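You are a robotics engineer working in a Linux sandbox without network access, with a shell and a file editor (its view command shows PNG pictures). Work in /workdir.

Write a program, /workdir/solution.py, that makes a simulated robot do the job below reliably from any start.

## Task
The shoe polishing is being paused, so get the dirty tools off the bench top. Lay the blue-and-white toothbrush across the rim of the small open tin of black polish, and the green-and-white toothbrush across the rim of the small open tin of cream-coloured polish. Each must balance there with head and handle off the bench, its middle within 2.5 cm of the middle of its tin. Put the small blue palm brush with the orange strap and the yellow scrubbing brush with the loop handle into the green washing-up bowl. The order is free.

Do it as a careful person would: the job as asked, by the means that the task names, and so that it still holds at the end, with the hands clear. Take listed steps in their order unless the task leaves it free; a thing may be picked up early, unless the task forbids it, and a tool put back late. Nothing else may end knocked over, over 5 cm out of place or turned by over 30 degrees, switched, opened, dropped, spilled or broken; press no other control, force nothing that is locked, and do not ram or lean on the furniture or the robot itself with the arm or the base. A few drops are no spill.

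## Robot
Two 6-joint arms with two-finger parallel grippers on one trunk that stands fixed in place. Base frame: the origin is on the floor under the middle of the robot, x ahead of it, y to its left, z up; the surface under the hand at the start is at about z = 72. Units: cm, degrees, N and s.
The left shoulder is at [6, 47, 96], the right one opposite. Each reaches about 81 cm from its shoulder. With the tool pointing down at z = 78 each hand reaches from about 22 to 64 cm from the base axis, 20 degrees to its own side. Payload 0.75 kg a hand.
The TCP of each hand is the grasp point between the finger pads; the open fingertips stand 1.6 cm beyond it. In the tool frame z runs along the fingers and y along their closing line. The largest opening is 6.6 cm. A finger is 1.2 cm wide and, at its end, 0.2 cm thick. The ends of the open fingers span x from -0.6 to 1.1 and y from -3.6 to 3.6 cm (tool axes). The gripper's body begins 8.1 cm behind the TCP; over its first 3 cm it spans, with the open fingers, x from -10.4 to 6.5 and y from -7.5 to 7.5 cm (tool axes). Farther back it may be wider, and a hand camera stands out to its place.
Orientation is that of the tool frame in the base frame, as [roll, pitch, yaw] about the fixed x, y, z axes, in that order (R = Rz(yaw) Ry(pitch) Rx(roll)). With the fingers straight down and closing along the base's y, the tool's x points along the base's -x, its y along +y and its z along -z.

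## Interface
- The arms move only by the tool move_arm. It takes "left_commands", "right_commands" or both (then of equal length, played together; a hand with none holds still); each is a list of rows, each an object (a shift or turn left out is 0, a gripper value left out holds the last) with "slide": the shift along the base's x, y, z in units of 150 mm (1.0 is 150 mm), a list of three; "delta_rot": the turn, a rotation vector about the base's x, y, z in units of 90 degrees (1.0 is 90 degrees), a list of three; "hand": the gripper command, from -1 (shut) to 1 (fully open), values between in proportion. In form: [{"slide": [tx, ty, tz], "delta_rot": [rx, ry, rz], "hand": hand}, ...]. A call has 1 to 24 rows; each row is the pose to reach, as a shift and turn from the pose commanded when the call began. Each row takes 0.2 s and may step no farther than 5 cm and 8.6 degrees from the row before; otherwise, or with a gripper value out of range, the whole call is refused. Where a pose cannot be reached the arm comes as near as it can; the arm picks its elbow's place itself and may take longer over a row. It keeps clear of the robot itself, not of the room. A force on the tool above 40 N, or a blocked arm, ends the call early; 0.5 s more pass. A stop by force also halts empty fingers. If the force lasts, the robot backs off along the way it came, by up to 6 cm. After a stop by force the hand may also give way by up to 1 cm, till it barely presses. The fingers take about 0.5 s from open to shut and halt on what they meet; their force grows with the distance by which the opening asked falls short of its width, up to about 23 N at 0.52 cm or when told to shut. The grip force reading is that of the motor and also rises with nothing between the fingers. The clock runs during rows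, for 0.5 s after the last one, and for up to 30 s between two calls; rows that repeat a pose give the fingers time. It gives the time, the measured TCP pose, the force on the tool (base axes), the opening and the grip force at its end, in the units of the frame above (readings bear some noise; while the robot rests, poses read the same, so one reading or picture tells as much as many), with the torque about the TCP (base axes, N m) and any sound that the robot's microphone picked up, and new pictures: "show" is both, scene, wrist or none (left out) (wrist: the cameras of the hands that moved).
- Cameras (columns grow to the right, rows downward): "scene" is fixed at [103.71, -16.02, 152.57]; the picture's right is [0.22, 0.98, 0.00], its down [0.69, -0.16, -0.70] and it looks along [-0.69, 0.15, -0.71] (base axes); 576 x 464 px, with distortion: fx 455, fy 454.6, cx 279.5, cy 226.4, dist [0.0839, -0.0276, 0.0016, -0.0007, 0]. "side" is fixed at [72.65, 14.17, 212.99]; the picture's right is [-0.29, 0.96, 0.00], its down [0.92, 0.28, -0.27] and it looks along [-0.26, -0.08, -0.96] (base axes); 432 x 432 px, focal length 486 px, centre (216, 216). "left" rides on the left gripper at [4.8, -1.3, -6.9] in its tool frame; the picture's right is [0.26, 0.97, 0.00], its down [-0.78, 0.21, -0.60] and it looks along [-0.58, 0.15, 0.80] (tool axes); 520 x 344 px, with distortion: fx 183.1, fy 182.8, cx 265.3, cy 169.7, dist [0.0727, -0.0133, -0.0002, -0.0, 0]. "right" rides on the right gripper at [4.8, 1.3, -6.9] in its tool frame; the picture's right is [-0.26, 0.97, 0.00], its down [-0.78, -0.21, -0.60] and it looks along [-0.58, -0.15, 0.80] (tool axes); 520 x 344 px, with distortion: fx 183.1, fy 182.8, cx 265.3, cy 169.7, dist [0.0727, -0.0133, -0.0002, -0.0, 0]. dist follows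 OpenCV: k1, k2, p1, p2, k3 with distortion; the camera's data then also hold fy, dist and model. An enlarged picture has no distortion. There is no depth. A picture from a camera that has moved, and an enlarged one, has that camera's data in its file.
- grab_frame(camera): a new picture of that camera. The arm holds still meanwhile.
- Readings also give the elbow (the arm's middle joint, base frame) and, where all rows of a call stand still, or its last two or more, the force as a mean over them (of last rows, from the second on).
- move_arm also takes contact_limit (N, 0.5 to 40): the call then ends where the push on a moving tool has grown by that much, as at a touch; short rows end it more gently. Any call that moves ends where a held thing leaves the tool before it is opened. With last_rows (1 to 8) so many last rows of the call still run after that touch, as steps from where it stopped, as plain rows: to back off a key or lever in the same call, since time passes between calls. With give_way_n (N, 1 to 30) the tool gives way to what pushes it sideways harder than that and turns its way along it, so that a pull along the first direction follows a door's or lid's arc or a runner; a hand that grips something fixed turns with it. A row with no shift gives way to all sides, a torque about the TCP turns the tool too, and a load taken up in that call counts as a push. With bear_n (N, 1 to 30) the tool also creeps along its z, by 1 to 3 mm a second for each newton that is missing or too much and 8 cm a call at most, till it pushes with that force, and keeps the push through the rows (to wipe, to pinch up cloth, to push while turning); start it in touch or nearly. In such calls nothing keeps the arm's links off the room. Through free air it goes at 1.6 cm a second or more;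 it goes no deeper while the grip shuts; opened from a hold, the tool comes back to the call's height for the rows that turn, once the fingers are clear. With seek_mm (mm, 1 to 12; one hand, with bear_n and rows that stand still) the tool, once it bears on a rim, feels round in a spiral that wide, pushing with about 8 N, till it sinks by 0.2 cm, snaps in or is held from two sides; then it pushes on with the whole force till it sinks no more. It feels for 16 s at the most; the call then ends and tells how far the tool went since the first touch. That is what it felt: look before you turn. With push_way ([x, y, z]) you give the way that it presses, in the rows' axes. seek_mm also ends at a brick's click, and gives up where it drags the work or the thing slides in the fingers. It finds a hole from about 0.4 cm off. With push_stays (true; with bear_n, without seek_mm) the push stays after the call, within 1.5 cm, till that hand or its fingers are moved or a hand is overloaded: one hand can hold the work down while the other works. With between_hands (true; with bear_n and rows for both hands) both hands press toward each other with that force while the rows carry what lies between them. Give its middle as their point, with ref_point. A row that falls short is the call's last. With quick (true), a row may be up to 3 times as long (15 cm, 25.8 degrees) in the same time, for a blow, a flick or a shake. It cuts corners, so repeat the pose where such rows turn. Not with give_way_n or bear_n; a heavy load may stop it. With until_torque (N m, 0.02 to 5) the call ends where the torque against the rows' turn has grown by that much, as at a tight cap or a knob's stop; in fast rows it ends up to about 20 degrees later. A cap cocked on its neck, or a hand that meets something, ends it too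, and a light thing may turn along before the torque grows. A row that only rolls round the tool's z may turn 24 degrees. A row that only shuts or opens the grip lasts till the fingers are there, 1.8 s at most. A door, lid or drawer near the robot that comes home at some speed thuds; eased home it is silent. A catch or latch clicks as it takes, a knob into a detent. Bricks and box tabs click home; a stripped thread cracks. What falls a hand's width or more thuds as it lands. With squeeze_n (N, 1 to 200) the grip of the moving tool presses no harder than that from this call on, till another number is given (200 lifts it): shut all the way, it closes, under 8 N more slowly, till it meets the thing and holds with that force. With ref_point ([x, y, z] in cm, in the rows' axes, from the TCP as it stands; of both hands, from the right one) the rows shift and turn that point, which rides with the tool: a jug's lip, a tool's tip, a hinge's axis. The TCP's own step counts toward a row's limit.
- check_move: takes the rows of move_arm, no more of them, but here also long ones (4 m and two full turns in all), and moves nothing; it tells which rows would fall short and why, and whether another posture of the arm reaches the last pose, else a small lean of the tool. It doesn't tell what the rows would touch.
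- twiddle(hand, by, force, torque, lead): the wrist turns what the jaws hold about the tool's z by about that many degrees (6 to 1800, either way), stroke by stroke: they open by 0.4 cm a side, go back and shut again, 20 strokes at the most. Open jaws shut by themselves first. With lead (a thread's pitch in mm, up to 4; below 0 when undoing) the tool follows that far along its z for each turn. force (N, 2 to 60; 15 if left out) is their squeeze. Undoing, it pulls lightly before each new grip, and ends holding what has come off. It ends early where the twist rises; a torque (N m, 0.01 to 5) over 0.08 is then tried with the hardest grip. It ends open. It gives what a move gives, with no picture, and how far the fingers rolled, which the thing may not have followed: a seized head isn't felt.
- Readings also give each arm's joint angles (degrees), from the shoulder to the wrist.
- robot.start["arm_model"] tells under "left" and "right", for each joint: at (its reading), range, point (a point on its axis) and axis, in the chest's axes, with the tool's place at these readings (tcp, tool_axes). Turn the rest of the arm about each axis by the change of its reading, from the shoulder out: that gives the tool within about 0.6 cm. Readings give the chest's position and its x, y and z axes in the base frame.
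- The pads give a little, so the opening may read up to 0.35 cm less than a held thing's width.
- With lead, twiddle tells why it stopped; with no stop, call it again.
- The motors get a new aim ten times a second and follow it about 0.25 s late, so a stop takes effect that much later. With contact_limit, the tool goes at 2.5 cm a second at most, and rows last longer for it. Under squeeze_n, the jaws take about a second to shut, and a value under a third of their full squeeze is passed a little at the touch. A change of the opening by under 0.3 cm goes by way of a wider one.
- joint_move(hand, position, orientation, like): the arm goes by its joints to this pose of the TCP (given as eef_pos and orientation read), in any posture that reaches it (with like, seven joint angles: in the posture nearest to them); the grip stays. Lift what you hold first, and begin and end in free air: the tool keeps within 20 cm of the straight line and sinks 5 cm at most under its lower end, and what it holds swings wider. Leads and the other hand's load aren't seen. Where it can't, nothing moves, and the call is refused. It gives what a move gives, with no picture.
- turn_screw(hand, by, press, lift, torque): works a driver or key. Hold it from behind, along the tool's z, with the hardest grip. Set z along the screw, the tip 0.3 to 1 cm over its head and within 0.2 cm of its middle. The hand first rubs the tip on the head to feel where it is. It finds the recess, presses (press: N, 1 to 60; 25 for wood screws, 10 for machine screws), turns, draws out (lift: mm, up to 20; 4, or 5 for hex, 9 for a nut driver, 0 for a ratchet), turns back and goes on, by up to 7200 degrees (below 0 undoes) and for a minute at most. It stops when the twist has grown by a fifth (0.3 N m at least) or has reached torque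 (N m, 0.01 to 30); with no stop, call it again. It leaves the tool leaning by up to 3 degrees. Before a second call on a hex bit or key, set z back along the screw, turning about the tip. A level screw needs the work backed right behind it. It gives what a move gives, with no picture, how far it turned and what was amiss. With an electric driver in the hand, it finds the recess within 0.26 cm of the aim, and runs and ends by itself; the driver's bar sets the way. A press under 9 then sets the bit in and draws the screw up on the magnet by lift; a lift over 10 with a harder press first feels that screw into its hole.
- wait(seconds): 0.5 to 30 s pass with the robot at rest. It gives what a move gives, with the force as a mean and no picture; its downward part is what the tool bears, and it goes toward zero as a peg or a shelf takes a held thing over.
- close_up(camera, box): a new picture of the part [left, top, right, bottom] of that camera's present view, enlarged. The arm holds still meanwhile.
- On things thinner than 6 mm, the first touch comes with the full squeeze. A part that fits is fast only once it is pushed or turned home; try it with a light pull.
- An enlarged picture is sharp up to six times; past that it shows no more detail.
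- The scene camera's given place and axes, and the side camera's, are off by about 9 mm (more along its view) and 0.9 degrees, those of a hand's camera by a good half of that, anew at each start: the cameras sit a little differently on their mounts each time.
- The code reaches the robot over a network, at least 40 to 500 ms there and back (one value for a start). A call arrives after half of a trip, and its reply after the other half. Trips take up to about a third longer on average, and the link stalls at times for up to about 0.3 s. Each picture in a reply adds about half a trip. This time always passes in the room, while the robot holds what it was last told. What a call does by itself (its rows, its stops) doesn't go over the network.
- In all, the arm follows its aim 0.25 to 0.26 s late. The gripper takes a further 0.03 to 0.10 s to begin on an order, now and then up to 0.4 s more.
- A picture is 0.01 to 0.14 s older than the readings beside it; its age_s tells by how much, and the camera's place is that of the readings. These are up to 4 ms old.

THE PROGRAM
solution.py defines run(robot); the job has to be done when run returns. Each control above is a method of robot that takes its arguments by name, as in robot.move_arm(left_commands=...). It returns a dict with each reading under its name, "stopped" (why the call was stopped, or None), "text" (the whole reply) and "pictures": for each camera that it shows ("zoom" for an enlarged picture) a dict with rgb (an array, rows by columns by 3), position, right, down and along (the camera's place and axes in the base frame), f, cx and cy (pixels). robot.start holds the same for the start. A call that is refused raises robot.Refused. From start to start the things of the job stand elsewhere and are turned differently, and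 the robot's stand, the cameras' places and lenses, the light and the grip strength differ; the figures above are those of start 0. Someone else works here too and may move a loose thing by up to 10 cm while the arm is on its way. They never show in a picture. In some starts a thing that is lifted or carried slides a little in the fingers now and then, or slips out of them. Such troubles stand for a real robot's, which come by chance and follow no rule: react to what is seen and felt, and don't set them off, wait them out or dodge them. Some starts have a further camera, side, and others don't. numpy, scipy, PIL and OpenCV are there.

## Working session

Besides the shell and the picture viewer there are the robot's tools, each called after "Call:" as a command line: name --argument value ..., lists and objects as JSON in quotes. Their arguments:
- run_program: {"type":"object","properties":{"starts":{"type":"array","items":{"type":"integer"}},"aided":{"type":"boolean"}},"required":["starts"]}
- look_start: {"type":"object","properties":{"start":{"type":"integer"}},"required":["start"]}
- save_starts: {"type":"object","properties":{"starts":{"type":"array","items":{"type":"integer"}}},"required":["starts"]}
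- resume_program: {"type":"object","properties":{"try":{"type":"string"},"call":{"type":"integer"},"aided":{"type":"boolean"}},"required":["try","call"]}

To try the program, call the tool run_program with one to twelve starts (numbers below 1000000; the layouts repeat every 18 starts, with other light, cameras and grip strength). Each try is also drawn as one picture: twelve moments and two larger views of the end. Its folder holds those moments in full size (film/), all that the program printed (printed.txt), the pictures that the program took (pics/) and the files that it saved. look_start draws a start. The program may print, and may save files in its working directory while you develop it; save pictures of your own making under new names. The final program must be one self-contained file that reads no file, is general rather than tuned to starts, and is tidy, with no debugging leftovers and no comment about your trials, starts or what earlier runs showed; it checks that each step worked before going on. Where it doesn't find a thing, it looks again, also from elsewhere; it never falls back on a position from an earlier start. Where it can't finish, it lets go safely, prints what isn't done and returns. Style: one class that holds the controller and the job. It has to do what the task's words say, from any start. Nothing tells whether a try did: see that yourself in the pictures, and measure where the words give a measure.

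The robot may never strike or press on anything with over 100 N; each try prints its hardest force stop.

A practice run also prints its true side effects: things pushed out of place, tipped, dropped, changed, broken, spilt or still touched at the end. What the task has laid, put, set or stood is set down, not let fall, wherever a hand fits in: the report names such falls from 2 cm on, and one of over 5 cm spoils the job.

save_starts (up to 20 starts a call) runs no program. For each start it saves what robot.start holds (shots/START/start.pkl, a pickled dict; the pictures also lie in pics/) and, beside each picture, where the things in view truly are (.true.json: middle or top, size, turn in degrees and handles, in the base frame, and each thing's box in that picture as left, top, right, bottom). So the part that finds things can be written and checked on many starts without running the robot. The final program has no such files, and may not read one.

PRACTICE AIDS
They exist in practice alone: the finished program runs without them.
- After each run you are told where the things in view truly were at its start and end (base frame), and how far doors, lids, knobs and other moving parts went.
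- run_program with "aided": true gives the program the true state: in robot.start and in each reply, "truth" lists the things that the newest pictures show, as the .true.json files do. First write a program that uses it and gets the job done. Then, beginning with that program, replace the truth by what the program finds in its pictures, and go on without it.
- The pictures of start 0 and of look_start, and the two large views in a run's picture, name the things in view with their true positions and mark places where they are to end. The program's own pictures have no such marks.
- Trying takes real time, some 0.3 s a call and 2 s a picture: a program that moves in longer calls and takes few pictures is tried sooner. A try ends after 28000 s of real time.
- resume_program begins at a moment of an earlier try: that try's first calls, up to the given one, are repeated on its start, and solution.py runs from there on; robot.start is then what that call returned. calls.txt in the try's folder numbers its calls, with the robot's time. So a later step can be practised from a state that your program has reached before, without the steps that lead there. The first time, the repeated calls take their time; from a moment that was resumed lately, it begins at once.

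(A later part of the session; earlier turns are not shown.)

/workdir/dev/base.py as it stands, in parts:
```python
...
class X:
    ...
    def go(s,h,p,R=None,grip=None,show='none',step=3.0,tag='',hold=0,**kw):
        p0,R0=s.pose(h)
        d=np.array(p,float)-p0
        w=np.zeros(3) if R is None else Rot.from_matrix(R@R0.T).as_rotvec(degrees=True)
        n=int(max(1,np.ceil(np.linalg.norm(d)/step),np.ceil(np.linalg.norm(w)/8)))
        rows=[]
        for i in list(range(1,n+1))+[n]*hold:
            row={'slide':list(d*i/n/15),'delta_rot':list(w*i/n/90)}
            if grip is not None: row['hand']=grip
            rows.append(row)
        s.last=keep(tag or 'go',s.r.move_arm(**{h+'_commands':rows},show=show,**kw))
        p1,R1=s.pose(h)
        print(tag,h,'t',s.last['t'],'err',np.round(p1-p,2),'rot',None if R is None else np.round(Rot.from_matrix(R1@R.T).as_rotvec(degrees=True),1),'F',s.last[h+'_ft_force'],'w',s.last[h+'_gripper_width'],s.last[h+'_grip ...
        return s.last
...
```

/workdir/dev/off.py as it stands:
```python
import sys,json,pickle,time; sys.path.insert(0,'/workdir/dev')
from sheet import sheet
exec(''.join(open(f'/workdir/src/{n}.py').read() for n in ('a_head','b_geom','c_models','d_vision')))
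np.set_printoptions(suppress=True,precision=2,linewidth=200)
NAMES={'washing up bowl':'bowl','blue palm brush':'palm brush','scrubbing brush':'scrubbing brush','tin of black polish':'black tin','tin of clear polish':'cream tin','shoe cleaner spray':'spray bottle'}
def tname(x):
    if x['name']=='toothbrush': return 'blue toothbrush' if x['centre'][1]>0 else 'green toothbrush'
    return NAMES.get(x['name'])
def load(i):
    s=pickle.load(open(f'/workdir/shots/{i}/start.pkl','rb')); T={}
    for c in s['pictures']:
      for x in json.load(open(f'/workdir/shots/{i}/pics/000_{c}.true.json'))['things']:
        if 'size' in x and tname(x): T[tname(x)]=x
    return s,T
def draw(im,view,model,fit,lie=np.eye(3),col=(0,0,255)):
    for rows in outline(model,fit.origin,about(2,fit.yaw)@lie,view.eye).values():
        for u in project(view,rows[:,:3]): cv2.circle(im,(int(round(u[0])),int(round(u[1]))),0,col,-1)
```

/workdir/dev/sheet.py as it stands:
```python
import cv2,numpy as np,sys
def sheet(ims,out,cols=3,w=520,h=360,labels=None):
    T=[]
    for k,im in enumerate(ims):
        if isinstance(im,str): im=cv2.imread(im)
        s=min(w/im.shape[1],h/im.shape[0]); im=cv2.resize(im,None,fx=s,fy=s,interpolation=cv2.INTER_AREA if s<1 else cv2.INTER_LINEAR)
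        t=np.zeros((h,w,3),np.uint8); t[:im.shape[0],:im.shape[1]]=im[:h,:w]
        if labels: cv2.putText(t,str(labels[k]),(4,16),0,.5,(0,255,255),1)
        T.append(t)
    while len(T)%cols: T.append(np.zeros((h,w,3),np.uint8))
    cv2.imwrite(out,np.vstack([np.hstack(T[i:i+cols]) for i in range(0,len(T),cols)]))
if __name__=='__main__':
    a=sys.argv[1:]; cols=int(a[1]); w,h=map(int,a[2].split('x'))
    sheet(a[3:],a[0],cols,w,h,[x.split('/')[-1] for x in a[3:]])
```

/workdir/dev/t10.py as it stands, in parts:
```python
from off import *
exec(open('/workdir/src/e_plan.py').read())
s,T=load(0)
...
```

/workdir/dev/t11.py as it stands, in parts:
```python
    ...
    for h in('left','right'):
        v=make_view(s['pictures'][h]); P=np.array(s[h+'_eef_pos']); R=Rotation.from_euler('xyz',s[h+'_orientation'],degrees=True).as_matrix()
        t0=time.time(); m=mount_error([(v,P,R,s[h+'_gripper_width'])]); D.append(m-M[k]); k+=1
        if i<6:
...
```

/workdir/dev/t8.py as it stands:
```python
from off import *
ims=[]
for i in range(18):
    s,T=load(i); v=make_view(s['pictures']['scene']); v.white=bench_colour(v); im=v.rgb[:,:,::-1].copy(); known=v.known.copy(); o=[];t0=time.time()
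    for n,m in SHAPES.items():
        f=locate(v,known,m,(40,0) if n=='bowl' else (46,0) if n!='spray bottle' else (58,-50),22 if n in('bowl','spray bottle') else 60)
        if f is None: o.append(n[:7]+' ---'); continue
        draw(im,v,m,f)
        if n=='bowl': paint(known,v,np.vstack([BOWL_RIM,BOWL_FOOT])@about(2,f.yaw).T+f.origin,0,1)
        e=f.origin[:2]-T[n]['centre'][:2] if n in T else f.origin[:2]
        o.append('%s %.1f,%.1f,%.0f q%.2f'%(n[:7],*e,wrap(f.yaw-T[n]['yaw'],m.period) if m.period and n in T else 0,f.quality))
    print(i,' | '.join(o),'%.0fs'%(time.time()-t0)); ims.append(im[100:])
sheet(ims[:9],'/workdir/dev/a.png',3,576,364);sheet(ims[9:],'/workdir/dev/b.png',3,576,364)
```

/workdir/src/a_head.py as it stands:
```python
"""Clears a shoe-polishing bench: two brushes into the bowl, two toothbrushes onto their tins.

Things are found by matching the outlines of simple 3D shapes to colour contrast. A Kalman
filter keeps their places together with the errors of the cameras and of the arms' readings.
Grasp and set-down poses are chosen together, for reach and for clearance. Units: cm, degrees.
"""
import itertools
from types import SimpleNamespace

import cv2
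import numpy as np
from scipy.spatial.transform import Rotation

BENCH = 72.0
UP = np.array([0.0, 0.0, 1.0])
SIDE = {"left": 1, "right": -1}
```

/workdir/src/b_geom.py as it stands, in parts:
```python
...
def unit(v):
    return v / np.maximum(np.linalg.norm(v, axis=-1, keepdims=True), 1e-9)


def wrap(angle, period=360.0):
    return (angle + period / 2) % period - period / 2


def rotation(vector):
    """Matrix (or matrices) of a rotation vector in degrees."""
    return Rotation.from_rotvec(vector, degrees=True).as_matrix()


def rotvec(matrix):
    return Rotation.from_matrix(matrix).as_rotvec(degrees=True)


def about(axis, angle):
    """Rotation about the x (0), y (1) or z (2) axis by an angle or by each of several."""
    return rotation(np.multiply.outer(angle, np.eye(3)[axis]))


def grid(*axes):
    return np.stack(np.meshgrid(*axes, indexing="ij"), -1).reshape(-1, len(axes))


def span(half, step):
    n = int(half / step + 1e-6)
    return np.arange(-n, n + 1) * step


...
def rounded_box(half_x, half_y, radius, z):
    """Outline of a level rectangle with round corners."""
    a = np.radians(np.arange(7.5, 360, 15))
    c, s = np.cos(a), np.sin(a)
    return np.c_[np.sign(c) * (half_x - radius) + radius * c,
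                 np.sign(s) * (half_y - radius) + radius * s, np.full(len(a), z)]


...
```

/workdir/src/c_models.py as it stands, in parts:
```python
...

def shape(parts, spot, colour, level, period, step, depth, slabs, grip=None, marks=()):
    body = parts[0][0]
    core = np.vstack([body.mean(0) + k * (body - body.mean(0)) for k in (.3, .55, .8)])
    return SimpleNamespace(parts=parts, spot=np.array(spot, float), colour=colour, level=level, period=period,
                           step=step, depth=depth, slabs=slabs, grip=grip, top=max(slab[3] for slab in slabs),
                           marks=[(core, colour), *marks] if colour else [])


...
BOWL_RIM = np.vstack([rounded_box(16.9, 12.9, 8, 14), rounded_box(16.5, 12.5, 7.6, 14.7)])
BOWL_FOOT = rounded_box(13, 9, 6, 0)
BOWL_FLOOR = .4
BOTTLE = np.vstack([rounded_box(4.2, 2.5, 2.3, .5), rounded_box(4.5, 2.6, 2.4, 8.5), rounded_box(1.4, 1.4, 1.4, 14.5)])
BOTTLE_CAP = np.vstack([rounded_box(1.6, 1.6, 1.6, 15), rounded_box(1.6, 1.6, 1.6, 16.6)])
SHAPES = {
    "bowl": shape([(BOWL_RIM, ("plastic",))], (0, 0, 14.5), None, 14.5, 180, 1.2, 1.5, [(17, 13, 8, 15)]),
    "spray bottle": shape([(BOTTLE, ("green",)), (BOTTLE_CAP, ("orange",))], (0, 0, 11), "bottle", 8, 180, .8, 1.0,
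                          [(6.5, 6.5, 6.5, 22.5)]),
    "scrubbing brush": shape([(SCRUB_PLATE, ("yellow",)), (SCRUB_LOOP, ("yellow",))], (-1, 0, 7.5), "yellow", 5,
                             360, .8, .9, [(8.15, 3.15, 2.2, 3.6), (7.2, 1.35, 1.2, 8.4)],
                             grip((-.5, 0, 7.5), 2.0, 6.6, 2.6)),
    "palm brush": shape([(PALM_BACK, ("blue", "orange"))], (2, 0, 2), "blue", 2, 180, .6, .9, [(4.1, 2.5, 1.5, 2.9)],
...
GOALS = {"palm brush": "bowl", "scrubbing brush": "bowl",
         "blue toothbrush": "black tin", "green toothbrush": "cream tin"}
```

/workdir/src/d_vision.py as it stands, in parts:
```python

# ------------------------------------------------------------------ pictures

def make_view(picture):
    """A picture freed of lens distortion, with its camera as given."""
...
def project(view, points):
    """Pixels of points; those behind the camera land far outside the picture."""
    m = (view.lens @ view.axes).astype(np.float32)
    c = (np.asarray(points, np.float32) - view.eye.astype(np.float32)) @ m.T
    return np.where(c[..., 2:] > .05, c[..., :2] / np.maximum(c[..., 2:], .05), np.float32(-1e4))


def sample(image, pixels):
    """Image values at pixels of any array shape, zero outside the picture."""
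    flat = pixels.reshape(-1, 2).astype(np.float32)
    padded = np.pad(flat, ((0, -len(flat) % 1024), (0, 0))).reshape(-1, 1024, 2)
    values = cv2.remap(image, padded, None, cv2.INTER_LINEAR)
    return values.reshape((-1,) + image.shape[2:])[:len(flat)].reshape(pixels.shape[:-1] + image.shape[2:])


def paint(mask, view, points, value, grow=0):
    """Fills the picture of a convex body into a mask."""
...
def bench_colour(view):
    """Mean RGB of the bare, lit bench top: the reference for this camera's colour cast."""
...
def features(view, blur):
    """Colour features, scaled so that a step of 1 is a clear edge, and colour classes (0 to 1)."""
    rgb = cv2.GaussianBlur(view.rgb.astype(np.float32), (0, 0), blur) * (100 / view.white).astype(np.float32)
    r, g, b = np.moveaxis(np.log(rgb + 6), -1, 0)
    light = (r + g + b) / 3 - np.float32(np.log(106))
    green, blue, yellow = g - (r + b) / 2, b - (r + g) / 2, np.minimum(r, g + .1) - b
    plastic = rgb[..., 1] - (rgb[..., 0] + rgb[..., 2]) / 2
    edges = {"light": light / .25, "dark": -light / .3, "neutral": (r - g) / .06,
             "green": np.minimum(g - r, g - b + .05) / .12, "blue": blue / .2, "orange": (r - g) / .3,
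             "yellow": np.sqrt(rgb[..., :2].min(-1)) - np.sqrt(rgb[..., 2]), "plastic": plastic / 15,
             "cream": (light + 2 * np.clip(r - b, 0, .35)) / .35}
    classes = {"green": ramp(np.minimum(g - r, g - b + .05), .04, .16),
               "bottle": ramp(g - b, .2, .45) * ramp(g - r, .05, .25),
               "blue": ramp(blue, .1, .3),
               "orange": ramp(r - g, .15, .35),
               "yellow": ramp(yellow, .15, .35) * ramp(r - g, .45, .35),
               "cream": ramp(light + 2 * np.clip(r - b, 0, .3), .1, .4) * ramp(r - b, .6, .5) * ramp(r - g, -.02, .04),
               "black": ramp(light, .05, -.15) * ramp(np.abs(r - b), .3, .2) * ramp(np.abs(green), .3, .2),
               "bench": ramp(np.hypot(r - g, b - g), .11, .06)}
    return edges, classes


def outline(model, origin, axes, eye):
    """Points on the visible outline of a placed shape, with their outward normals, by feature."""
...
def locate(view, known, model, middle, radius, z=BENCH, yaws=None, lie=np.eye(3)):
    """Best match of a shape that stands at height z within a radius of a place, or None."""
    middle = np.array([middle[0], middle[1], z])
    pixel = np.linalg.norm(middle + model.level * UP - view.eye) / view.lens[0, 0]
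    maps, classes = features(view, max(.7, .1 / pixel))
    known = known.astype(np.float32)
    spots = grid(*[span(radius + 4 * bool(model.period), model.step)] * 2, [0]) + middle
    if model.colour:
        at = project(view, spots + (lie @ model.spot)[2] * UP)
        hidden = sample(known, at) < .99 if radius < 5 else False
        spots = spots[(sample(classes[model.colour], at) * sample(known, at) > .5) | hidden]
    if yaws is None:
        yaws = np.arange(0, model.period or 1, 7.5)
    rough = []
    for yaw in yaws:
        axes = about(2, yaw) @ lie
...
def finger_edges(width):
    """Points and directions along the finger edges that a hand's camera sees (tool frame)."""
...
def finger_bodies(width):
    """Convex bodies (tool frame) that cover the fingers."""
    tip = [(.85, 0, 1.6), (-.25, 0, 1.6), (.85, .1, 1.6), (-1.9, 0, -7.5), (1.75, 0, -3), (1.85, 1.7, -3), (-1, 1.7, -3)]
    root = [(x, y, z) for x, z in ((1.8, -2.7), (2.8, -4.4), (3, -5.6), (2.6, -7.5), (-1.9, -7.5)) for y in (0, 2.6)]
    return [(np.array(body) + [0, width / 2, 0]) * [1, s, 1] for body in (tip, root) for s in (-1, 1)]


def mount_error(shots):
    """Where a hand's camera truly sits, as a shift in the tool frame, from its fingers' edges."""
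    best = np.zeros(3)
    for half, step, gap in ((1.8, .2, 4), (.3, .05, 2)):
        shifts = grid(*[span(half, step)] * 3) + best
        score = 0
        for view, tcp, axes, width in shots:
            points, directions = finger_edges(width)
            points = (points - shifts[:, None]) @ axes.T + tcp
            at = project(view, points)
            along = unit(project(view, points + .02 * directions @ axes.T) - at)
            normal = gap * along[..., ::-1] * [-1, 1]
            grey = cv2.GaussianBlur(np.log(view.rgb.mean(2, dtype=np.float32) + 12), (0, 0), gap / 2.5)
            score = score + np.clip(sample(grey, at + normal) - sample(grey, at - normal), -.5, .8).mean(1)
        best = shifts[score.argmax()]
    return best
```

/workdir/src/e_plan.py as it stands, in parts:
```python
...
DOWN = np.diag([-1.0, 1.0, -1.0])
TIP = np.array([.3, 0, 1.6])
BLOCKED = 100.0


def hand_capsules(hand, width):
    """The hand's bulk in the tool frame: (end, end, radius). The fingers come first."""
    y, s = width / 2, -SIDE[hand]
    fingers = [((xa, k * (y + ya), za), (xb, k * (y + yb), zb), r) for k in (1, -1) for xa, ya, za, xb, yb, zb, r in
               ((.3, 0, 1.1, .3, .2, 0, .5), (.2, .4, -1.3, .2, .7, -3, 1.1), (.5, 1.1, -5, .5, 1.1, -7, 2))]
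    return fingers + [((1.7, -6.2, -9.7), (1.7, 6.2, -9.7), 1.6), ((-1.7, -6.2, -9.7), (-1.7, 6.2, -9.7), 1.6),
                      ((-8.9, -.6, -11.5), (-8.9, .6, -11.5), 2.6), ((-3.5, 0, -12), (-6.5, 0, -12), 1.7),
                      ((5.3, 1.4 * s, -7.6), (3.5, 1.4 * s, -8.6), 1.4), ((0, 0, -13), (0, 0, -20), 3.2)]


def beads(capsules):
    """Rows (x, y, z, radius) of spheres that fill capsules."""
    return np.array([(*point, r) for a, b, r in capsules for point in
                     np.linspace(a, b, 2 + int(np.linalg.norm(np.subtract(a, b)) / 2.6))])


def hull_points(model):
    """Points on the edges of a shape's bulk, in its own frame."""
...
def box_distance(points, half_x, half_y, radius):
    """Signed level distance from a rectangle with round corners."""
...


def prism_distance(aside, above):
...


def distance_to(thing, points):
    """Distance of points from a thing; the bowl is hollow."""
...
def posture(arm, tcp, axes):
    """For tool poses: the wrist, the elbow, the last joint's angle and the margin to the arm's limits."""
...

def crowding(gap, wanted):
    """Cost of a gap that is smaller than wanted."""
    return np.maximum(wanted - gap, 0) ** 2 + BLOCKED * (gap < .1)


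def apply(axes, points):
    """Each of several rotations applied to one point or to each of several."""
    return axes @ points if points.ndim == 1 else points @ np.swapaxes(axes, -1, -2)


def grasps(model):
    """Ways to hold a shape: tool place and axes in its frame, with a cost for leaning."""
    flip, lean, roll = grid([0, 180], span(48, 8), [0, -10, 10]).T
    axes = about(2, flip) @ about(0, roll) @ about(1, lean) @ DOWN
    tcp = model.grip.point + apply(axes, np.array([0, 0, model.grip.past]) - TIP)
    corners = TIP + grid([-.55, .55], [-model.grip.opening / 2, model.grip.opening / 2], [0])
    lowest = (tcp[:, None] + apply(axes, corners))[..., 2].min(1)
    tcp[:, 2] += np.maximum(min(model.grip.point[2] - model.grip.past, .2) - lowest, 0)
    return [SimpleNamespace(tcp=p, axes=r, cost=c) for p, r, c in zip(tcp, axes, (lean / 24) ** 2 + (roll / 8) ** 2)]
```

View /workdir/dev/c.png

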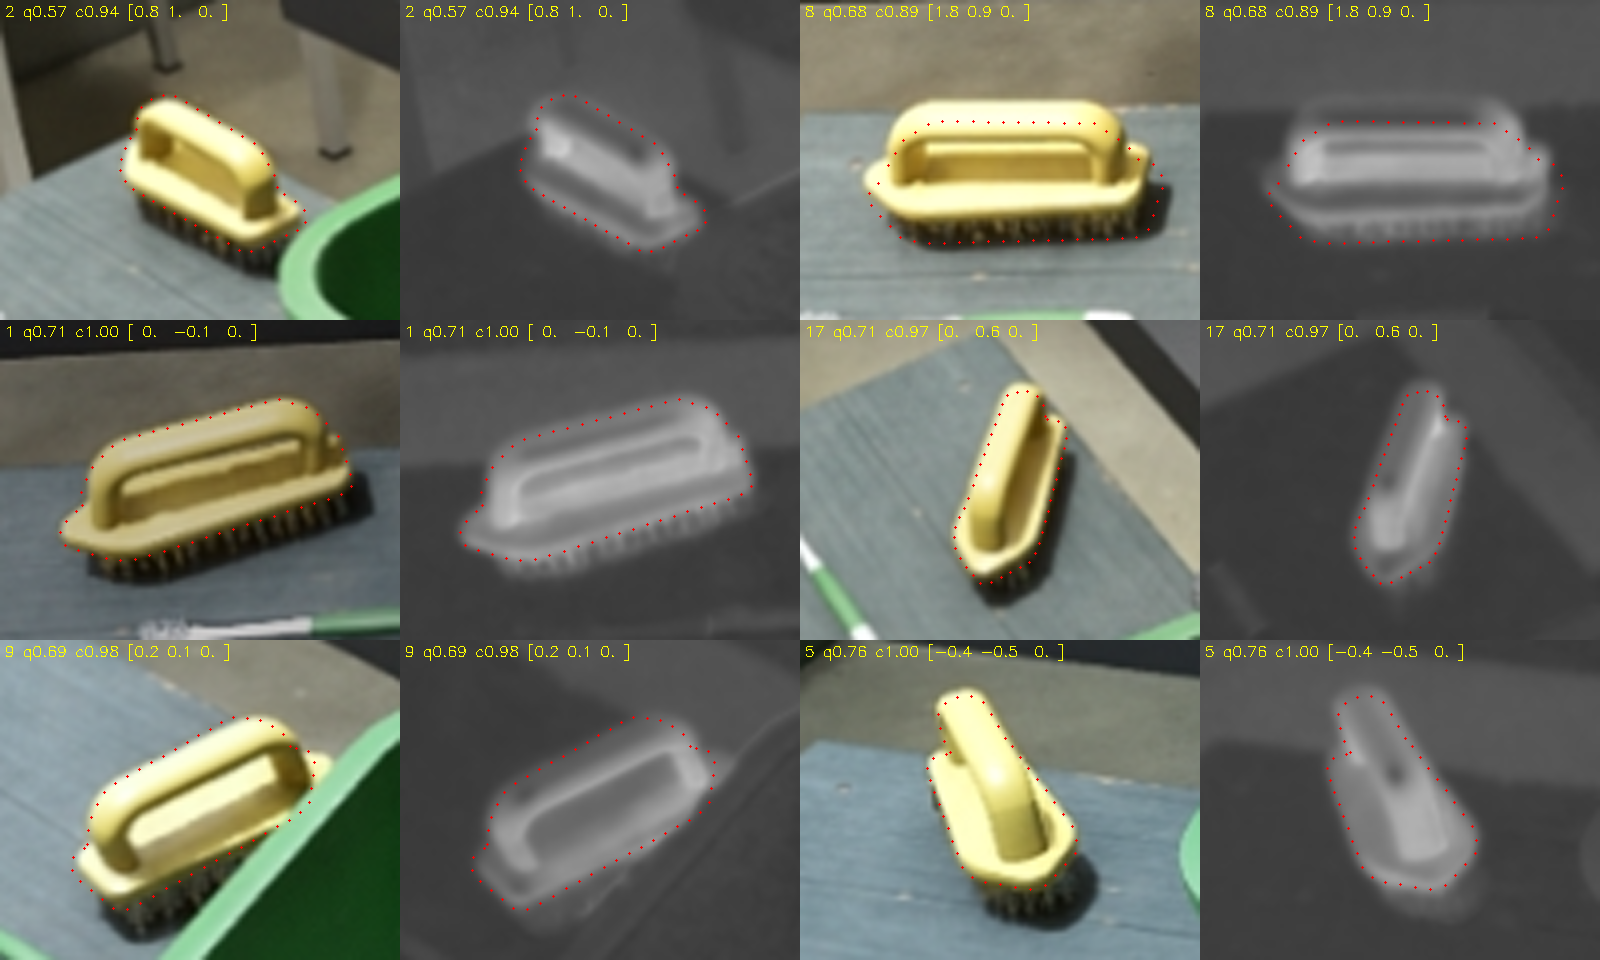

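```bash
cd /workdir; python3 - <<'E'
p='src/d_vision.py'; s=open(p).read()
s=s.replace('''"yellow": np.sqrt(rgb[..., :2].min(-1)) - np.sqrt(rgb[..., 2]), "plastic": plastic / 15,''','''"yellow": 1.2 * np.sqrt(rgb[..., :2].min(-1)) - .7 * np.sqrt(rgb[..., 2]), "plastic": plastic / 15,''')
open(p,'w').write(s)
E
cd dev; python3 t13.py; python3 t8.py | cut -d'|' -f1,3,4,7
```

```text
0 bowl 0.2,-0.7,1 q0.83 | scrubbi 0.8,-0.6,2 q0.93 | palm br 0.2,-1.1,2 q0.88 | black t 0.1,-0.9,0 q0.82 
1 bowl -1.6,-0.5,2 q0.79 | scrubbi -1.3,-0.7,0 q0.92 | palm br -1.4,-0.4,2 q0.85 | black t -1.3,-0.3,0 q0.86 
2 bowl 1.1,1.1,8 q0.66 | scrubbi 2.1,3.0,-1 q0.85 | palm br 1.3,0.5,-1 q0.88 | black t 0.7,1.0,0 q0.84 
3 bowl 0.3,1.7,-0 q0.79 | scrubbi 1.4,2.2,-0 q0.93 | palm br 0.2,2.0,0 q0.84 | black t 0.2,2.1,0 q0.84 
4 bowl -2.3,-0.5,-0 q0.85 | scrubbi -2.1,-1.3,1 q0.96 | palm br -2.5,-0.4,0 q0.84 | black t -2.5,-0.1,0 q0.81 
5 bowl -2.4,-3.4,0 q0.70 | scrubbi -2.5,-4.8,0 q0.90 | palm br -2.1,-2.5,-6 q0.87 | black t -1.4,-2.2,0 q0.85 
6 bowl -1.5,-0.3,1 q0.82 | scrubbi -0.7,-0.8,-0 q0.95 | palm br -0.8,-0.1,-3 q0.87 | black t -1.1,0.1,0 q0.79 
7 bowl -0.0,1.8,-1 q0.81 | scrubbi 0.3,3.0,2 q0.93 | palm br 0.1,1.8,6 q0.88 | black t 0.0,1.6,0 q0.80 
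8 bowl 0.1,0.7,0 q0.79 | scrubbi 1.4,0.9,0 q0.87 | palm br -0.0,1.1,0 q0.87 | black t 0.1,1.4,0 q0.84 
9 bowl 0.1,-1.4,-0 q0.69 | scrubbi 0.0,-1.9,1 q0.84 | palm br 0.9,-0.3,-2 q0.84 | black t 1.1,-0.2,0 q0.84 
10 bowl -3.6,1.5,-2 q0.85 | scrubbi -2.6,0.3,3 q0.94 | palm br -3.9,2.9,-4 q0.83 | black t -2.6,1.6,0 q0.78 
11 bowl 0.8,-1.5,0 q0.90 | scrubbi 1.6,-1.3,0 q0.97 | palm br 1.0,-2.3,5 q0.87 | black t 0.7,-2.0,0 q0.84 
12 bowl 0.2,1.7,-1 q0.82 | scrubbi 0.4,1.3,-1 q0.96 | palm br 0.5,2.2,-4 q0.84 | black t 0.8,1.9,0 q0.79 
13 bowl 1.2,0.5,-0 q0.79 | scrubbi 1.2,1.5,-1 q0.90 | palm br 1.6,0.4,-4 q0.83 | black t 1.4,0.3,0 q0.86 
14 bowl -0.8,-1.3,0 q0.84 | scrubbi -0.3,-1.4,4 q0.91 | palm br -0.2,-1.3,-6 q0.86 | black t -0.4,-1.2,0 q0.85 
15 bowl -0.5,-0.7,1 q0.81 | scrubbi 0.1,-0.2,0 q0.94 | palm br -0.7,-1.0,2 q0.85 | black t -0.6,-0.9,0 q0.83 
16 bowl -2.2,1.9,2 q0.80 | scrubbi -1.6,1.2,-1 q0.93 | palm br -1.7,3.3,-12 q0.84 | black t -0.8,2.5,0 q0.83 
17 bowl -0.6,0.1,-0 q0.68 | scrubbi -0.6,-0.3,1 q0.89 | palm br -0.6,0.9,2 q0.81 | black t -33.5,-25.3,0 q0.85 
```

```bash
cd /workdir; python3 - <<'E'
p='src/a_head.py'; s=open(p).read()
s=s.replace('import itertools\n','').replace('''BENCH = 72.0
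''','''BENCH = 72.0            # height of the bench top
EDGE = 21.0             # its near edge
''')
open(p,'w').write(s)

p='src/b_geom.py'; s=open(p).read()
s=s.replace('''def grid(*axes):''','''def heading(vector):
    return np.degrees(np.arctan2(vector[..., 1], vector[..., 0]))


def apply(axes, points):
    """Each of several rotations applied to one point or to each of several."""
    return axes @ points if points.ndim == 1 else points @ np.swapaxes(axes, -1, -2)


def grid(*axes):''')
open(p,'w').write(s)

p='src/c_models.py'; s=open(p).read()
s=s.replace('''def shape(parts, spot, colour, level, period, step, depth, slabs, grip=None, marks=()):''','''def shape(parts, spot, colour, level, period, step, depth, slabs, grip=None, marks=(), doubt=.12):''')
s=s.replace('''marks=[(core, colour), *marks] if colour else [])''','''marks=[(core, colour), *marks] if colour else [], doubt=doubt)''')
s=s.replace('''"bowl": shape([(BOWL_RIM, ("plastic",))], (0, 0, 14.5), None, 14.5, 180, 1.2, 1.5, [(17, 13, 8, 15)]),''','''"bowl": shape([(BOWL_RIM, ("plastic",))], (0, 0, 14.5), None, 14.5, 180, 1.2, 1.5, [(17, 13, 8, 15)], doubt=.35),''')
s=s.replace('''[(6.5, 6.5, 6.5, 22.5)]),''','''[(6.5, 6.5, 6.5, 22.5)], doubt=1.2),''')
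s=s.replace('''grip((-.5, 0, 7.5), 2.0, 6.6, 2.6)),''','''grip((-.5, 0, 7.5), 2.0, 6.6, 2.6), doubt=.2),''')
s=s.replace('BOWL_FLOOR = .4\n','BOWL_MOUTH = rounded_box(15.2, 11.15, 6.2, 14.7)\nBOWL_FLOOR = .5\n')
open(p,'w').write(s)

p='src/d_vision.py'; s=open(p).read()
s=s.replace('''    spots = grid(*[span(radius + 4 * bool(model.period), model.step)] * 2, [0]) + middle
''','''    spots = grid(*[span(radius + np.hypot(*model.spot[:2]), model.step)] * 2, [0]) + middle
    spots = spots[spots[:, 0] > min(EDGE, middle[0] - 5)]
''')
open(p,'w').write(s)

p='src/e_plan.py'; s=open(p).read()
s=s[:s.index('def crowding(')]+'''def crowding(gap, wanted):
    """Cost of a gap that is smaller than wanted."""
    return np.maximum(wanted - gap, 0) ** 2 * (1 + 2 / (np.maximum(gap, 0) + .3)) + BLOCKED * (gap < .1)


def grasps(model):
    """Ways to hold a shape: the tool's place and axes in its frame, with a cost for leaning."""
    flip, lean, roll = grid([0, 180], span(48, 8), [0, -10, 10]).T
    axes = about(2, flip) @ about(0, roll) @ about(1, lean) @ DOWN
    tcp = model.grip.point + apply(axes, np.array([0, 0, model.grip.past]) - TIP)
    corners = TIP + grid([-.55, .55], [-model.grip.opening / 2, model.grip.opening / 2], [0])
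    lowest = (tcp[:, None] + apply(axes, corners))[..., 2].min(1)
    tcp[:, 2] += np.maximum(min(model.grip.point[2] - model.grip.past, .2) - lowest, 0)
    cost = (lean / 24) ** 2 + (roll / 7) ** 2
    return [SimpleNamespace(tcp=p, axes=r, cost=c) for p, r, c in zip(tcp, axes, cost)]


def tool_pose(origin, yaw, grasp):
    """The tool's pose (or poses) when it holds a thing that stands at a place."""
    turn = about(2, yaw)
    return origin + turn @ grasp.tcp, turn @ grasp.axes


def placed(thing, points):
    return points @ (about(2, thing.yaw) @ thing.lie).T + thing.origin


def arm_of(start, hand):
    """The shoulder's place and the lengths of an arm's links."""
    model = start["arm_model"][hand]
    shoulder, elbow, wrist = np.array(model["point"], float)[1::2]
    upper, fore, tool = np.linalg.norm([elbow - shoulder, wrist - elbow, model["tcp"] - wrist], axis=1)
    return SimpleNamespace(shoulder=shoulder + start["chest position"], upper=upper, fore=fore, tool=tool)
'''
s=s.replace('''BLOCKED = 100.0
''','''BLOCKED = 1000.0
CLUTTER_HEIGHT = 11.0
''')
s=s.replace('''def hand_capsules(hand, width):
    """The hand's bulk in the tool frame: (end, end, radius). The fingers come first."""''','''def hand_spheres(hand, width):
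    """The hand's bulk in the tool frame, as spheres of the fingers and of the rest."""''')
s=s.replace('''    return fingers + [((1.7, -6.2, -9.7), (1.7, 6.2, -9.7), 1.6), ((-1.7, -6.2, -9.7), (-1.7, 6.2, -9.7), 1.6),
                      ((-8.9, -.6, -11.5), (-8.9, .6, -11.5), 2.6), ((-3.5, 0, -12), (-6.5, 0, -12), 1.7),
                      ((5.3, 1.4 * s, -7.6), (3.5, 1.4 * s, -8.6), 1.4), ((0, 0, -13), (0, 0, -20), 3.2)]
''','''    body = [((1.7, -6.2, -9.7), (1.7, 6.2, -9.7), 1.6), ((-1.7, -6.2, -9.7), (-1.7, 6.2, -9.7), 1.6),
            ((-8.9, -.6, -11.5), (-8.9, .6, -11.5), 2.6), ((-3.5, 0, -12), (-6.5, 0, -12), 1.7),
            ((5.3, 1.4 * s, -7.6), (3.5, 1.4 * s, -8.6), 1.4), ((0, 0, -13), (0, 0, -20), 3.2)]
    return beads(fingers), beads(body)
''').replace('that fill capsules."""','that fill capsules (end, end, radius)."""')
open(p,'w').write(s)
E
cat > src/f_job.py <<'E'

# ------------------------------------------------------------------ the controller and the job

CAMERA_ERROR = np.array([.9, .9, .9, .8, .8, .8])       # spread of a fixed camera's turn and shift
ARM_ERROR = np.array([3, 3, 3, .4, .4, .4])             # and of an arm's reading,
ARM_MEMORY = np.array([600, 600, 600, 200, 200, 200])   # which changes over so long a way
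OPEN = 6.6
LOW, HIGH = 4.0, 9.0    # the last look is LOW above the grasp, the one before it HIGH farther back
BALANCE = -.6           # the point along a toothbrush that goes over the middle of its tin
CELLS = np.arange(10, 90), np.arange(-70, 70)


class Job:
    """Drives the arms through the job. A step that fails raises RuntimeError and is tried again."""

    def __init__(self, robot):
        self.robot, self.state = robot, robot.start
        self.arms = {hand: arm_of(robot.start, hand) for hand in SIDE}
        self.fixed = sorted(camera for camera in robot.start["pictures"] if camera not in SIDE)
        self.things = {name: SimpleNamespace(name=name, shape=model, origin=None, yaw=0.0, lie=np.eye(3), done=False)
                       for name, model in SHAPES.items()}
        self.bowl = self.things["bowl"]
        self.hand = self.load = self.grasp = None
        self.white, self.mounts, self.bare, self.clutter = {}, {}, None, None
        sources = self.fixed + list(SIDE)
        self.slots = {name: 6 * i + np.arange(6) for i, name in enumerate(sources)}
        self.slots.update({name: 6 * len(sources) + 3 * i + np.arange(3) for i, name in enumerate(SHAPES)})
        spread = np.concatenate([ARM_ERROR if name in SIDE else CAMERA_ERROR for name in sources]
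                                + [np.ones(3 * len(SHAPES))])
        self.estimate, self.covariance = np.zeros(len(spread)), np.diag(spread ** 2)

    # -------------------------------------------------------------- what is where

    def reading(self, hand):
        return (np.array(self.state[hand + "_eef_pos"], float),
                Rotation.from_euler("xyz", self.state[hand + "_orientation"], degrees=True).as_matrix())

    def width(self, hand):
        return self.state[hand + "_gripper_width"]

    def frame(self, hand, tcp, axes):
        """The axes that swing with an arm, in which its error is steadiest."""
        arm = self.arms[hand]
        return about(2, heading(tcp - arm.tool * axes[..., 2] - arm.shoulder))

    def error(self, source, frame):
        """The turn and the shift from a source's given pose to its true one."""
        error = self.estimate[self.slots[source]]
        return rotation(frame @ error[:3]), frame @ error[3:]

    def pose(self, hand):
        tcp, axes = self.reading(hand)
        turn, shift = self.error(hand, self.frame(hand, tcp, axes))
        return tcp + shift, turn @ axes

    def as_read(self, hand, tcp, axes):
        turn, shift = self.error(hand, self.frame(hand, tcp, axes))
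        return tcp - shift, np.swapaxes(turn, -1, -2) @ axes

    def drift(self, hand, way):
        """An arm's error is less well known after it has moved."""
        slot, keep = self.slots[hand], np.exp(-way / ARM_MEMORY)
        self.estimate[slot] *= keep
        self.covariance[slot] *= keep[:, None]
        self.covariance[:, slot] *= keep
        self.covariance[slot, slot] += (1 - keep ** 2) * ARM_ERROR ** 2

    def reset(self, thing, origin, yaw):
        """Forgets where a thing was."""
        slot = self.slots[thing.name]
        thing.origin, thing.yaw = np.array(origin, float), yaw
        self.estimate[slot] = origin[0], origin[1], yaw
        self.covariance[slot] = self.covariance[:, slot] = 0
        self.covariance[slot, slot] = 30 ** 2

    def fuse(self, rows, residual, noise):
        gain = self.covariance @ rows.T @ np.linalg.inv(rows @ self.covariance @ rows.T + noise)
        self.estimate += gain @ residual
        self.covariance -= gain @ rows @ self.covariance
        self.covariance = (self.covariance + self.covariance.T) / 2
        for thing in self.standing():
            thing.origin[0], thing.origin[1], thing.yaw = self.estimate[self.slots[thing.name]]

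    def register(self, thing, fit, view, may_have_moved):
        """Takes in a sighting, which also tells of the error of the camera that made it."""
        model, source = thing.shape, self.slots[view.source]
        spot = fit.origin + model.level * UP
        ray = spot - view.eye
        flatten = np.c_[np.eye(2), -ray[:2] / ray[2]]
        along, across, _ = about(2, fit.yaw).T
        rows = np.zeros((3, len(self.estimate)))
        rows[:, self.slots[thing.name]] = np.eye(3)
        rows[:2, source[:3]] = flatten @ np.radians(np.cross(np.eye(3), spot - view.pivot)) @ view.frame
        rows[:2, source[3:]] = -flatten @ view.frame
        rows[2, source[:3]] = across[:2] @ flatten @ np.cross(np.eye(3), along) @ view.frame
        doubt = np.hypot(model.doubt, view.doubt * np.linalg.norm(ray)) * (1 + 8 * max(.8 - fit.quality, 0))
        doubt /= np.sqrt(fit.visible)
        noise = np.zeros((3, 3))
        noise[:2, :2] = doubt ** 2 * flatten @ flatten.T
        noise[2, 2] = (1 + np.degrees(doubt / model.slabs[0][0])) ** 2 if model.period else 1e6
        residual = np.zeros(3)
        if thing.origin is not None:
            residual[:] = *(fit.origin - thing.origin)[:2], wrap(fit.yaw - thing.yaw, model.period or 1)
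        if thing.origin is None or residual @ np.linalg.solve(rows @ self.covariance @ rows.T + noise, residual) > 16:
            if not may_have_moved:
                return False
            self.reset(thing, fit.origin, fit.yaw)
            residual[:] = 0
        thing.origin[2] = fit.origin[2]
        self.fuse(rows, residual, noise)
        return True

    def standing(self, but=None):
        """The things whose places are known and that aren't in a hand."""
        return [thing for thing in self.things.values()
                if thing.origin is not None and thing is not self.load and thing is not but]

    def in_bowl(self, point):
        bowl = self.bowl
        return bowl.origin is not None and box_distance((point - bowl.origin) @ about(2, bowl.yaw), 14, 10, 5) < 0

    def support(self, thing, point):
        """The height at which a thing would rest at a place."""
        if thing.name not in GOALS:
            return BENCH
        goal = self.things[GOALS[thing.name]]
        if goal is not self.bowl and goal.origin is not None and np.hypot(*(point - goal.origin)[:2]) < 4.5:
            return BENCH + goal.shape.top
        return BENCH + BOWL_FLOOR * self.in_bowl(point)

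    # -------------------------------------------------------------- looking

    def view_of(self, camera, picture):
        view = make_view(picture)
        view.source, view.white = camera, self.white[camera]
        view.pivot, view.frame, view.doubt = view.eye, np.eye(3), .003
        if camera in SIDE:
            tcp, axes = self.reading(camera)
            view.eye = view.eye + axes @ self.mounts[camera]
            view.pivot, view.frame, view.doubt = tcp, self.frame(camera, tcp, axes), .008
        return view

    def grab(self, camera):
        return self.view_of(camera, self.robot.grab_frame(camera=camera)["pictures"][camera])

    def aligned(self, view):
        """A view with its camera where it is now thought to have been."""
        turn, shift = self.error(view.source, view.frame)
        return SimpleNamespace(**{**vars(view), "eye": view.pivot + shift + turn @ (view.eye - view.pivot),
                                  "axes": view.axes @ turn.T, "pivot": view.pivot + shift})

    def unhidden(self, view, thing):
        """Where in a view nothing known may stand in front of a thing."""
        known = view.known.copy()
        top = thing.shape.top + (BENCH if thing.origin is None else thing.origin[2])
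        if self.bowl.origin is not None and top < BENCH + self.bowl.shape.top:
            paint(known, view, placed(self.bowl, np.vstack([BOWL_RIM, BOWL_FOOT])), 0, 1)
            if GOALS.get(thing.name) == "bowl" or thing.origin is not None and self.in_bowl(thing.origin):
                paint(known, view, placed(self.bowl, BOWL_MOUTH), 1)
        for other in self.things.values():
            if other.origin is not None and other is not thing and other is not self.bowl \
                    and other.origin[2] + other.shape.top > top + .8:
                for body, _ in other.shape.parts:
                    paint(known, view, placed(other, body), 0, 3)
        for hand in SIDE:
            tcp, axes = self.pose(hand)
            if hand == view.source:
                for body in finger_bodies(self.width(hand)):
                    paint(known, view, body @ axes.T + tcp, 0, 2)
                continue
            spheres = np.vstack(hand_spheres(hand, self.width(hand)))
            spheres[:, :3] = spheres[:, :3] @ axes.T + tcp
            forearm = beads([(spheres[-1, :3], self.state[hand + "_elbow"], 3.5)])
            for *centre, radius in np.vstack([spheres, forearm]):
                paint(known, view, centre + (radius + .5) * unit(grid(*[[-1, 0, 1]] * 3)), 0)
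        return known & view.known

    def see(self, thing, view, radius=None):
        """Finds a thing in a view: within a radius of where it was, or anywhere on the bench."""
        seen = self.aligned(view)
        known = self.unhidden(seen, thing)
        wide = radius is None or thing.origin is None
        middle = np.array([44, 0, BENCH]) if wide else thing.origin
        reach = (26 if thing is self.bowl else 64) if wide else radius
        z = self.support(thing, middle) if not wide else BENCH
        fit = locate(seen, known, thing.shape, middle, reach, z)
        if fit and self.support(thing, fit.origin) != z:
            fit = locate(seen, known, thing.shape, fit.origin, 4, self.support(thing, fit.origin))
        return bool(fit) and self.register(thing, fit, view=seen, may_have_moved=True)

    def glance(self, view, but=None):
        """Takes in the things that a view shows well and about where they are expected."""
        for thing in self.standing(but):
            seen = self.aligned(view)
            ray = thing.origin + thing.shape.level * UP - seen.eye
            known = self.unhidden(seen, thing)
            shown = sample(known, project(seen, placed(thing, hull_points(thing.shape)))).mean()
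            if unit(ray)[2] < -.45 and shown > .4:
                yaws = thing.yaw + np.array([-6, 0, 6] if thing.shape.period else [0])
                fit = locate(seen, known, thing.shape, thing.origin, 4.9, thing.origin[2], yaws)
                if fit and fit.visible > .5 and fit.quality > .65:
                    self.register(thing, fit, seen, may_have_moved=False)
        bottle = self.things["spray bottle"]
        if bottle.origin is None:
            self.see(bottle, view)

    def look(self, camera, thing):
        """Takes a new picture and finds a thing in it near where it was."""
        view = self.grab(camera)
        if camera == self.hand and self.load:
            self.check_load(view)
        found = self.see(thing, view, 14)
        self.glance(view, but=thing)
        return found

    def check_load(self, view):
        """Measures how the held thing sits in the fingers."""
        thing, seen = self.load, self.aligned(view)
        fit = locate(seen, self.unhidden(seen, thing), thing.shape, thing.origin, 4, thing.origin[2],
                     [thing.yaw], thing.lie)
        if fit:
            thing.origin, thing.yaw = fit.origin, fit.yaw
            self.grasp = self.grasp_on(thing)
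        return bool(fit)

    def grasp_on(self, thing):
        tcp, axes = self.pose(self.hand)
        own = about(2, thing.yaw) @ thing.lie
        return SimpleNamespace(tcp=(tcp - thing.origin) @ own, axes=own.T @ axes, cost=0.0)

    def viewpoints(self, thing):
        """Views of the bench, those near a thing's last place first."""
        if thing.origin is not None and self.hand:
            yield from self.views_from(self.hand, [thing.origin[:2]])
        for camera in self.fixed:
            view = self.grab(camera)
            yield view
            height, width = view.known.shape
            for y in (-30, 30):
                corner = project(self.aligned(view), [42, y, BENCH]) - [width / 4, height / 4]
                left, top = np.clip(corner, 0, [width / 2, height / 2]).astype(int).tolist()
                box = [left, top, left + width // 2, top + height // 2]
                yield self.view_of(camera, self.robot.close_up(camera=camera, box=box)["pictures"]["zoom"])
        if not self.load:
            for hand, side in SIDE.items():
                self.use(hand)
                yield from self.views_from(hand, [(30, 42 * side), (32, 22 * side), (54, 32 * side), (42, 4 * side)])

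    def views_from(self, hand, places):
        """Views by an empty hand from high over each of some places."""
        arm = self.arms[hand]
        for place in places if not self.load else []:
            out = np.r_[place, arm.shoulder[2]] - arm.shoulder
            tcp = arm.shoulder + unit(out) * np.clip(np.linalg.norm(out) - 2, 24, 48)
            tcp[2] = BENCH + 28
            self.travel(hand, tcp, about(2, heading(out)) @ DOWN)
            yield self.grab(hand)

    def find(self, thing):
        for view in self.viewpoints(thing):
            if thing.origin is not None and self.see(thing, view, 16) or self.see(thing, view):
                self.glance(view, but=thing)
                return
        raise RuntimeError(f"the {thing.name} can't be seen")

    def survey(self):
        """Calibrates the cameras, and finds the things and the bare bench in the first pictures."""
        for camera, picture in self.state["pictures"].items():
            view = make_view(picture)
            self.white[camera] = bench_colour(view)
            if camera in SIDE:
                self.mounts[camera] = mount_error(view, *self.reading(camera), self.width(camera))
        views = [self.view_of(camera, self.state["pictures"][camera]) for camera in self.fixed + list(SIDE)]
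        for view in views[:len(self.fixed)]:
            self.glance(view)
            for thing in self.things.values():
                if thing.origin is None:
                    self.see(thing, view)
            if self.bare is None:
                self.bare = view, self.bare_pixels(view)
        for view in views[len(self.fixed):]:
            self.glance(view)

    def bare_pixels(self, view):
        """Where a view shows the bench or a known thing."""
        seen = self.aligned(view)
        bare = (features(seen, 1.5)[1]["bench"] > .3).astype(np.uint8) | (1 - view.known)
        for thing in self.standing():
            paint(bare, seen, placed(thing, hull_points(thing.shape)), 1, 4)
        return bare

    def map_clutter(self):
        """For each cell of the bench, the distance to whatever else lies there."""
        view, bare = self.bare
        cells = grid(*CELLS, [BENCH])
        taken = (sample(1 - bare, project(self.aligned(view), cells)) > 0) & (cells[:, 0] > EDGE + 8)
        taken = cv2.morphologyEx(taken.reshape(len(CELLS[0]), -1).astype(np.uint8), cv2.MORPH_OPEN, np.ones((3, 3)))
        self.clutter = cv2.distanceTransform(1 - taken, cv2.DIST_L2, 5) - .5

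    # -------------------------------------------------------------- choosing poses

    def clutter_gap(self, points):
        i, j = (np.clip(np.rint(points[..., k] - c[0]), 0, len(c) - 1).astype(int) for k, c in enumerate(CELLS))
        return prism_distance(self.clutter[i, j], points[..., 2] - BENCH - CLUTTER_HEIGHT)

    def pose_cost(self, hand, tcp, axes, width, spared=(), carried=False):
        """Cost of tool poses for reach and clearance. The fingers may come close to spared things."""
        arm = posture(self.arms[hand], *self.as_read(hand, tcp, axes))
        cost = crowding(arm.margin, 2.5)
        ok = cost < BLOCKED
        if not ok.any():
            return cost
        fingers, body = hand_spheres(hand, width)
        if carried:
            points = (hull_points(self.load.shape) - self.grasp.tcp) @ self.grasp.axes
            body = np.vstack([body, np.c_[points, np.zeros(len(points))]])
        spheres, n = np.vstack([fingers, body]), len(fingers)
        forearm = arm.wrist[ok, None] + np.array([[.15], [.3], [.45]]) * (arm.elbow - arm.wrist)[ok, None]
        points = np.concatenate([tcp[ok, None] + apply(axes[ok], spheres[:, :3]), forearm], 1).astype(np.float32)
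        radii = np.r_[spheres[:, 3], 3.6, 3.6, 3.6]
        finger_gap, body_gap = np.full(len(points), 9.0), (points[..., 2] - BENCH - radii)[:, n:].min(1)
        low, high = points.min((0, 1)), points.max((0, 1))
        for thing in self.standing():
            if np.linalg.norm(np.clip(thing.origin, low, high) - thing.origin) < sum(thing.shape.slabs[-1][::3]) + 7:
                gaps = distance_to(thing, points) - radii
                body_gap = np.minimum(body_gap, gaps[:, n:].min(1))
                if thing.name not in spared:
                    finger_gap = np.minimum(finger_gap, gaps[:, :n].min(1))
        clutter = np.clip(2 - (self.clutter_gap(points) - radii).min(1), 0, 4) ** 2
        cost[ok] += crowding(body_gap, 3) + crowding(finger_gap, 1.5) + .5 * clutter
        return cost

    def way_cost(self, hand, tcp, axes, way, width, spared, limit=BLOCKED):
        """The worst cost on a way to tool poses, given as (rise, retreat along the tool) pairs."""
        cost = np.zeros(len(tcp))
        for rise, back in way:
            ok = cost < limit
            if ok.any():
                at = tcp[ok] + rise * UP - back * axes[ok, :, 2]
                cost[ok] = np.maximum(cost[ok], self.pose_cost(hand, at, axes[ok], width, spared))
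        return np.where(cost < limit, cost, BLOCKED + cost)

    def take_cost(self, hand, thing, tcp, axes):
        way = [(0, 0), (LOW, 0), (LOW, HIGH / 2), (LOW, HIGH), (2 * LOW, 0)]
        return self.way_cost(hand, tcp, axes, way, thing.shape.grip.opening, (thing.name, GOALS[thing.name][-3:]))

    def ways_to_take(self, hand, thing):
        """The grasps by which a hand can take a thing, cheapest first."""
        ways = grasps(thing.shape)
        tcp, axes = map(np.array, zip(*[tool_pose(thing.origin, thing.yaw, way) for way in ways]))
        rolls = posture(self.arms[hand], tcp, axes).roll
        for way, cost, roll in zip(ways, self.take_cost(hand, thing, tcp, axes), rolls):
            way.cost, way.roll = way.cost + cost, roll
        return sorted((way for way in ways if way.cost < BLOCKED), key=lambda way: way.cost)

    def spots(self, thing, goal):
        """Places for a thing in the bowl, on a tin or (with no goal) on the bare bench, with their costs."""
        if goal is None:
            x, y, yaws = grid(np.arange(EDGE + 7, 56, 3), span(39, 3), np.arange(0, 360, 30)).T
            origins = np.c_[x, y, np.full(len(x), BENCH)]
        elif goal is self.bowl:
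            x, y, yaws = grid(span(9, 1.5), span(6, 1), np.arange(0, 360, 15)).T
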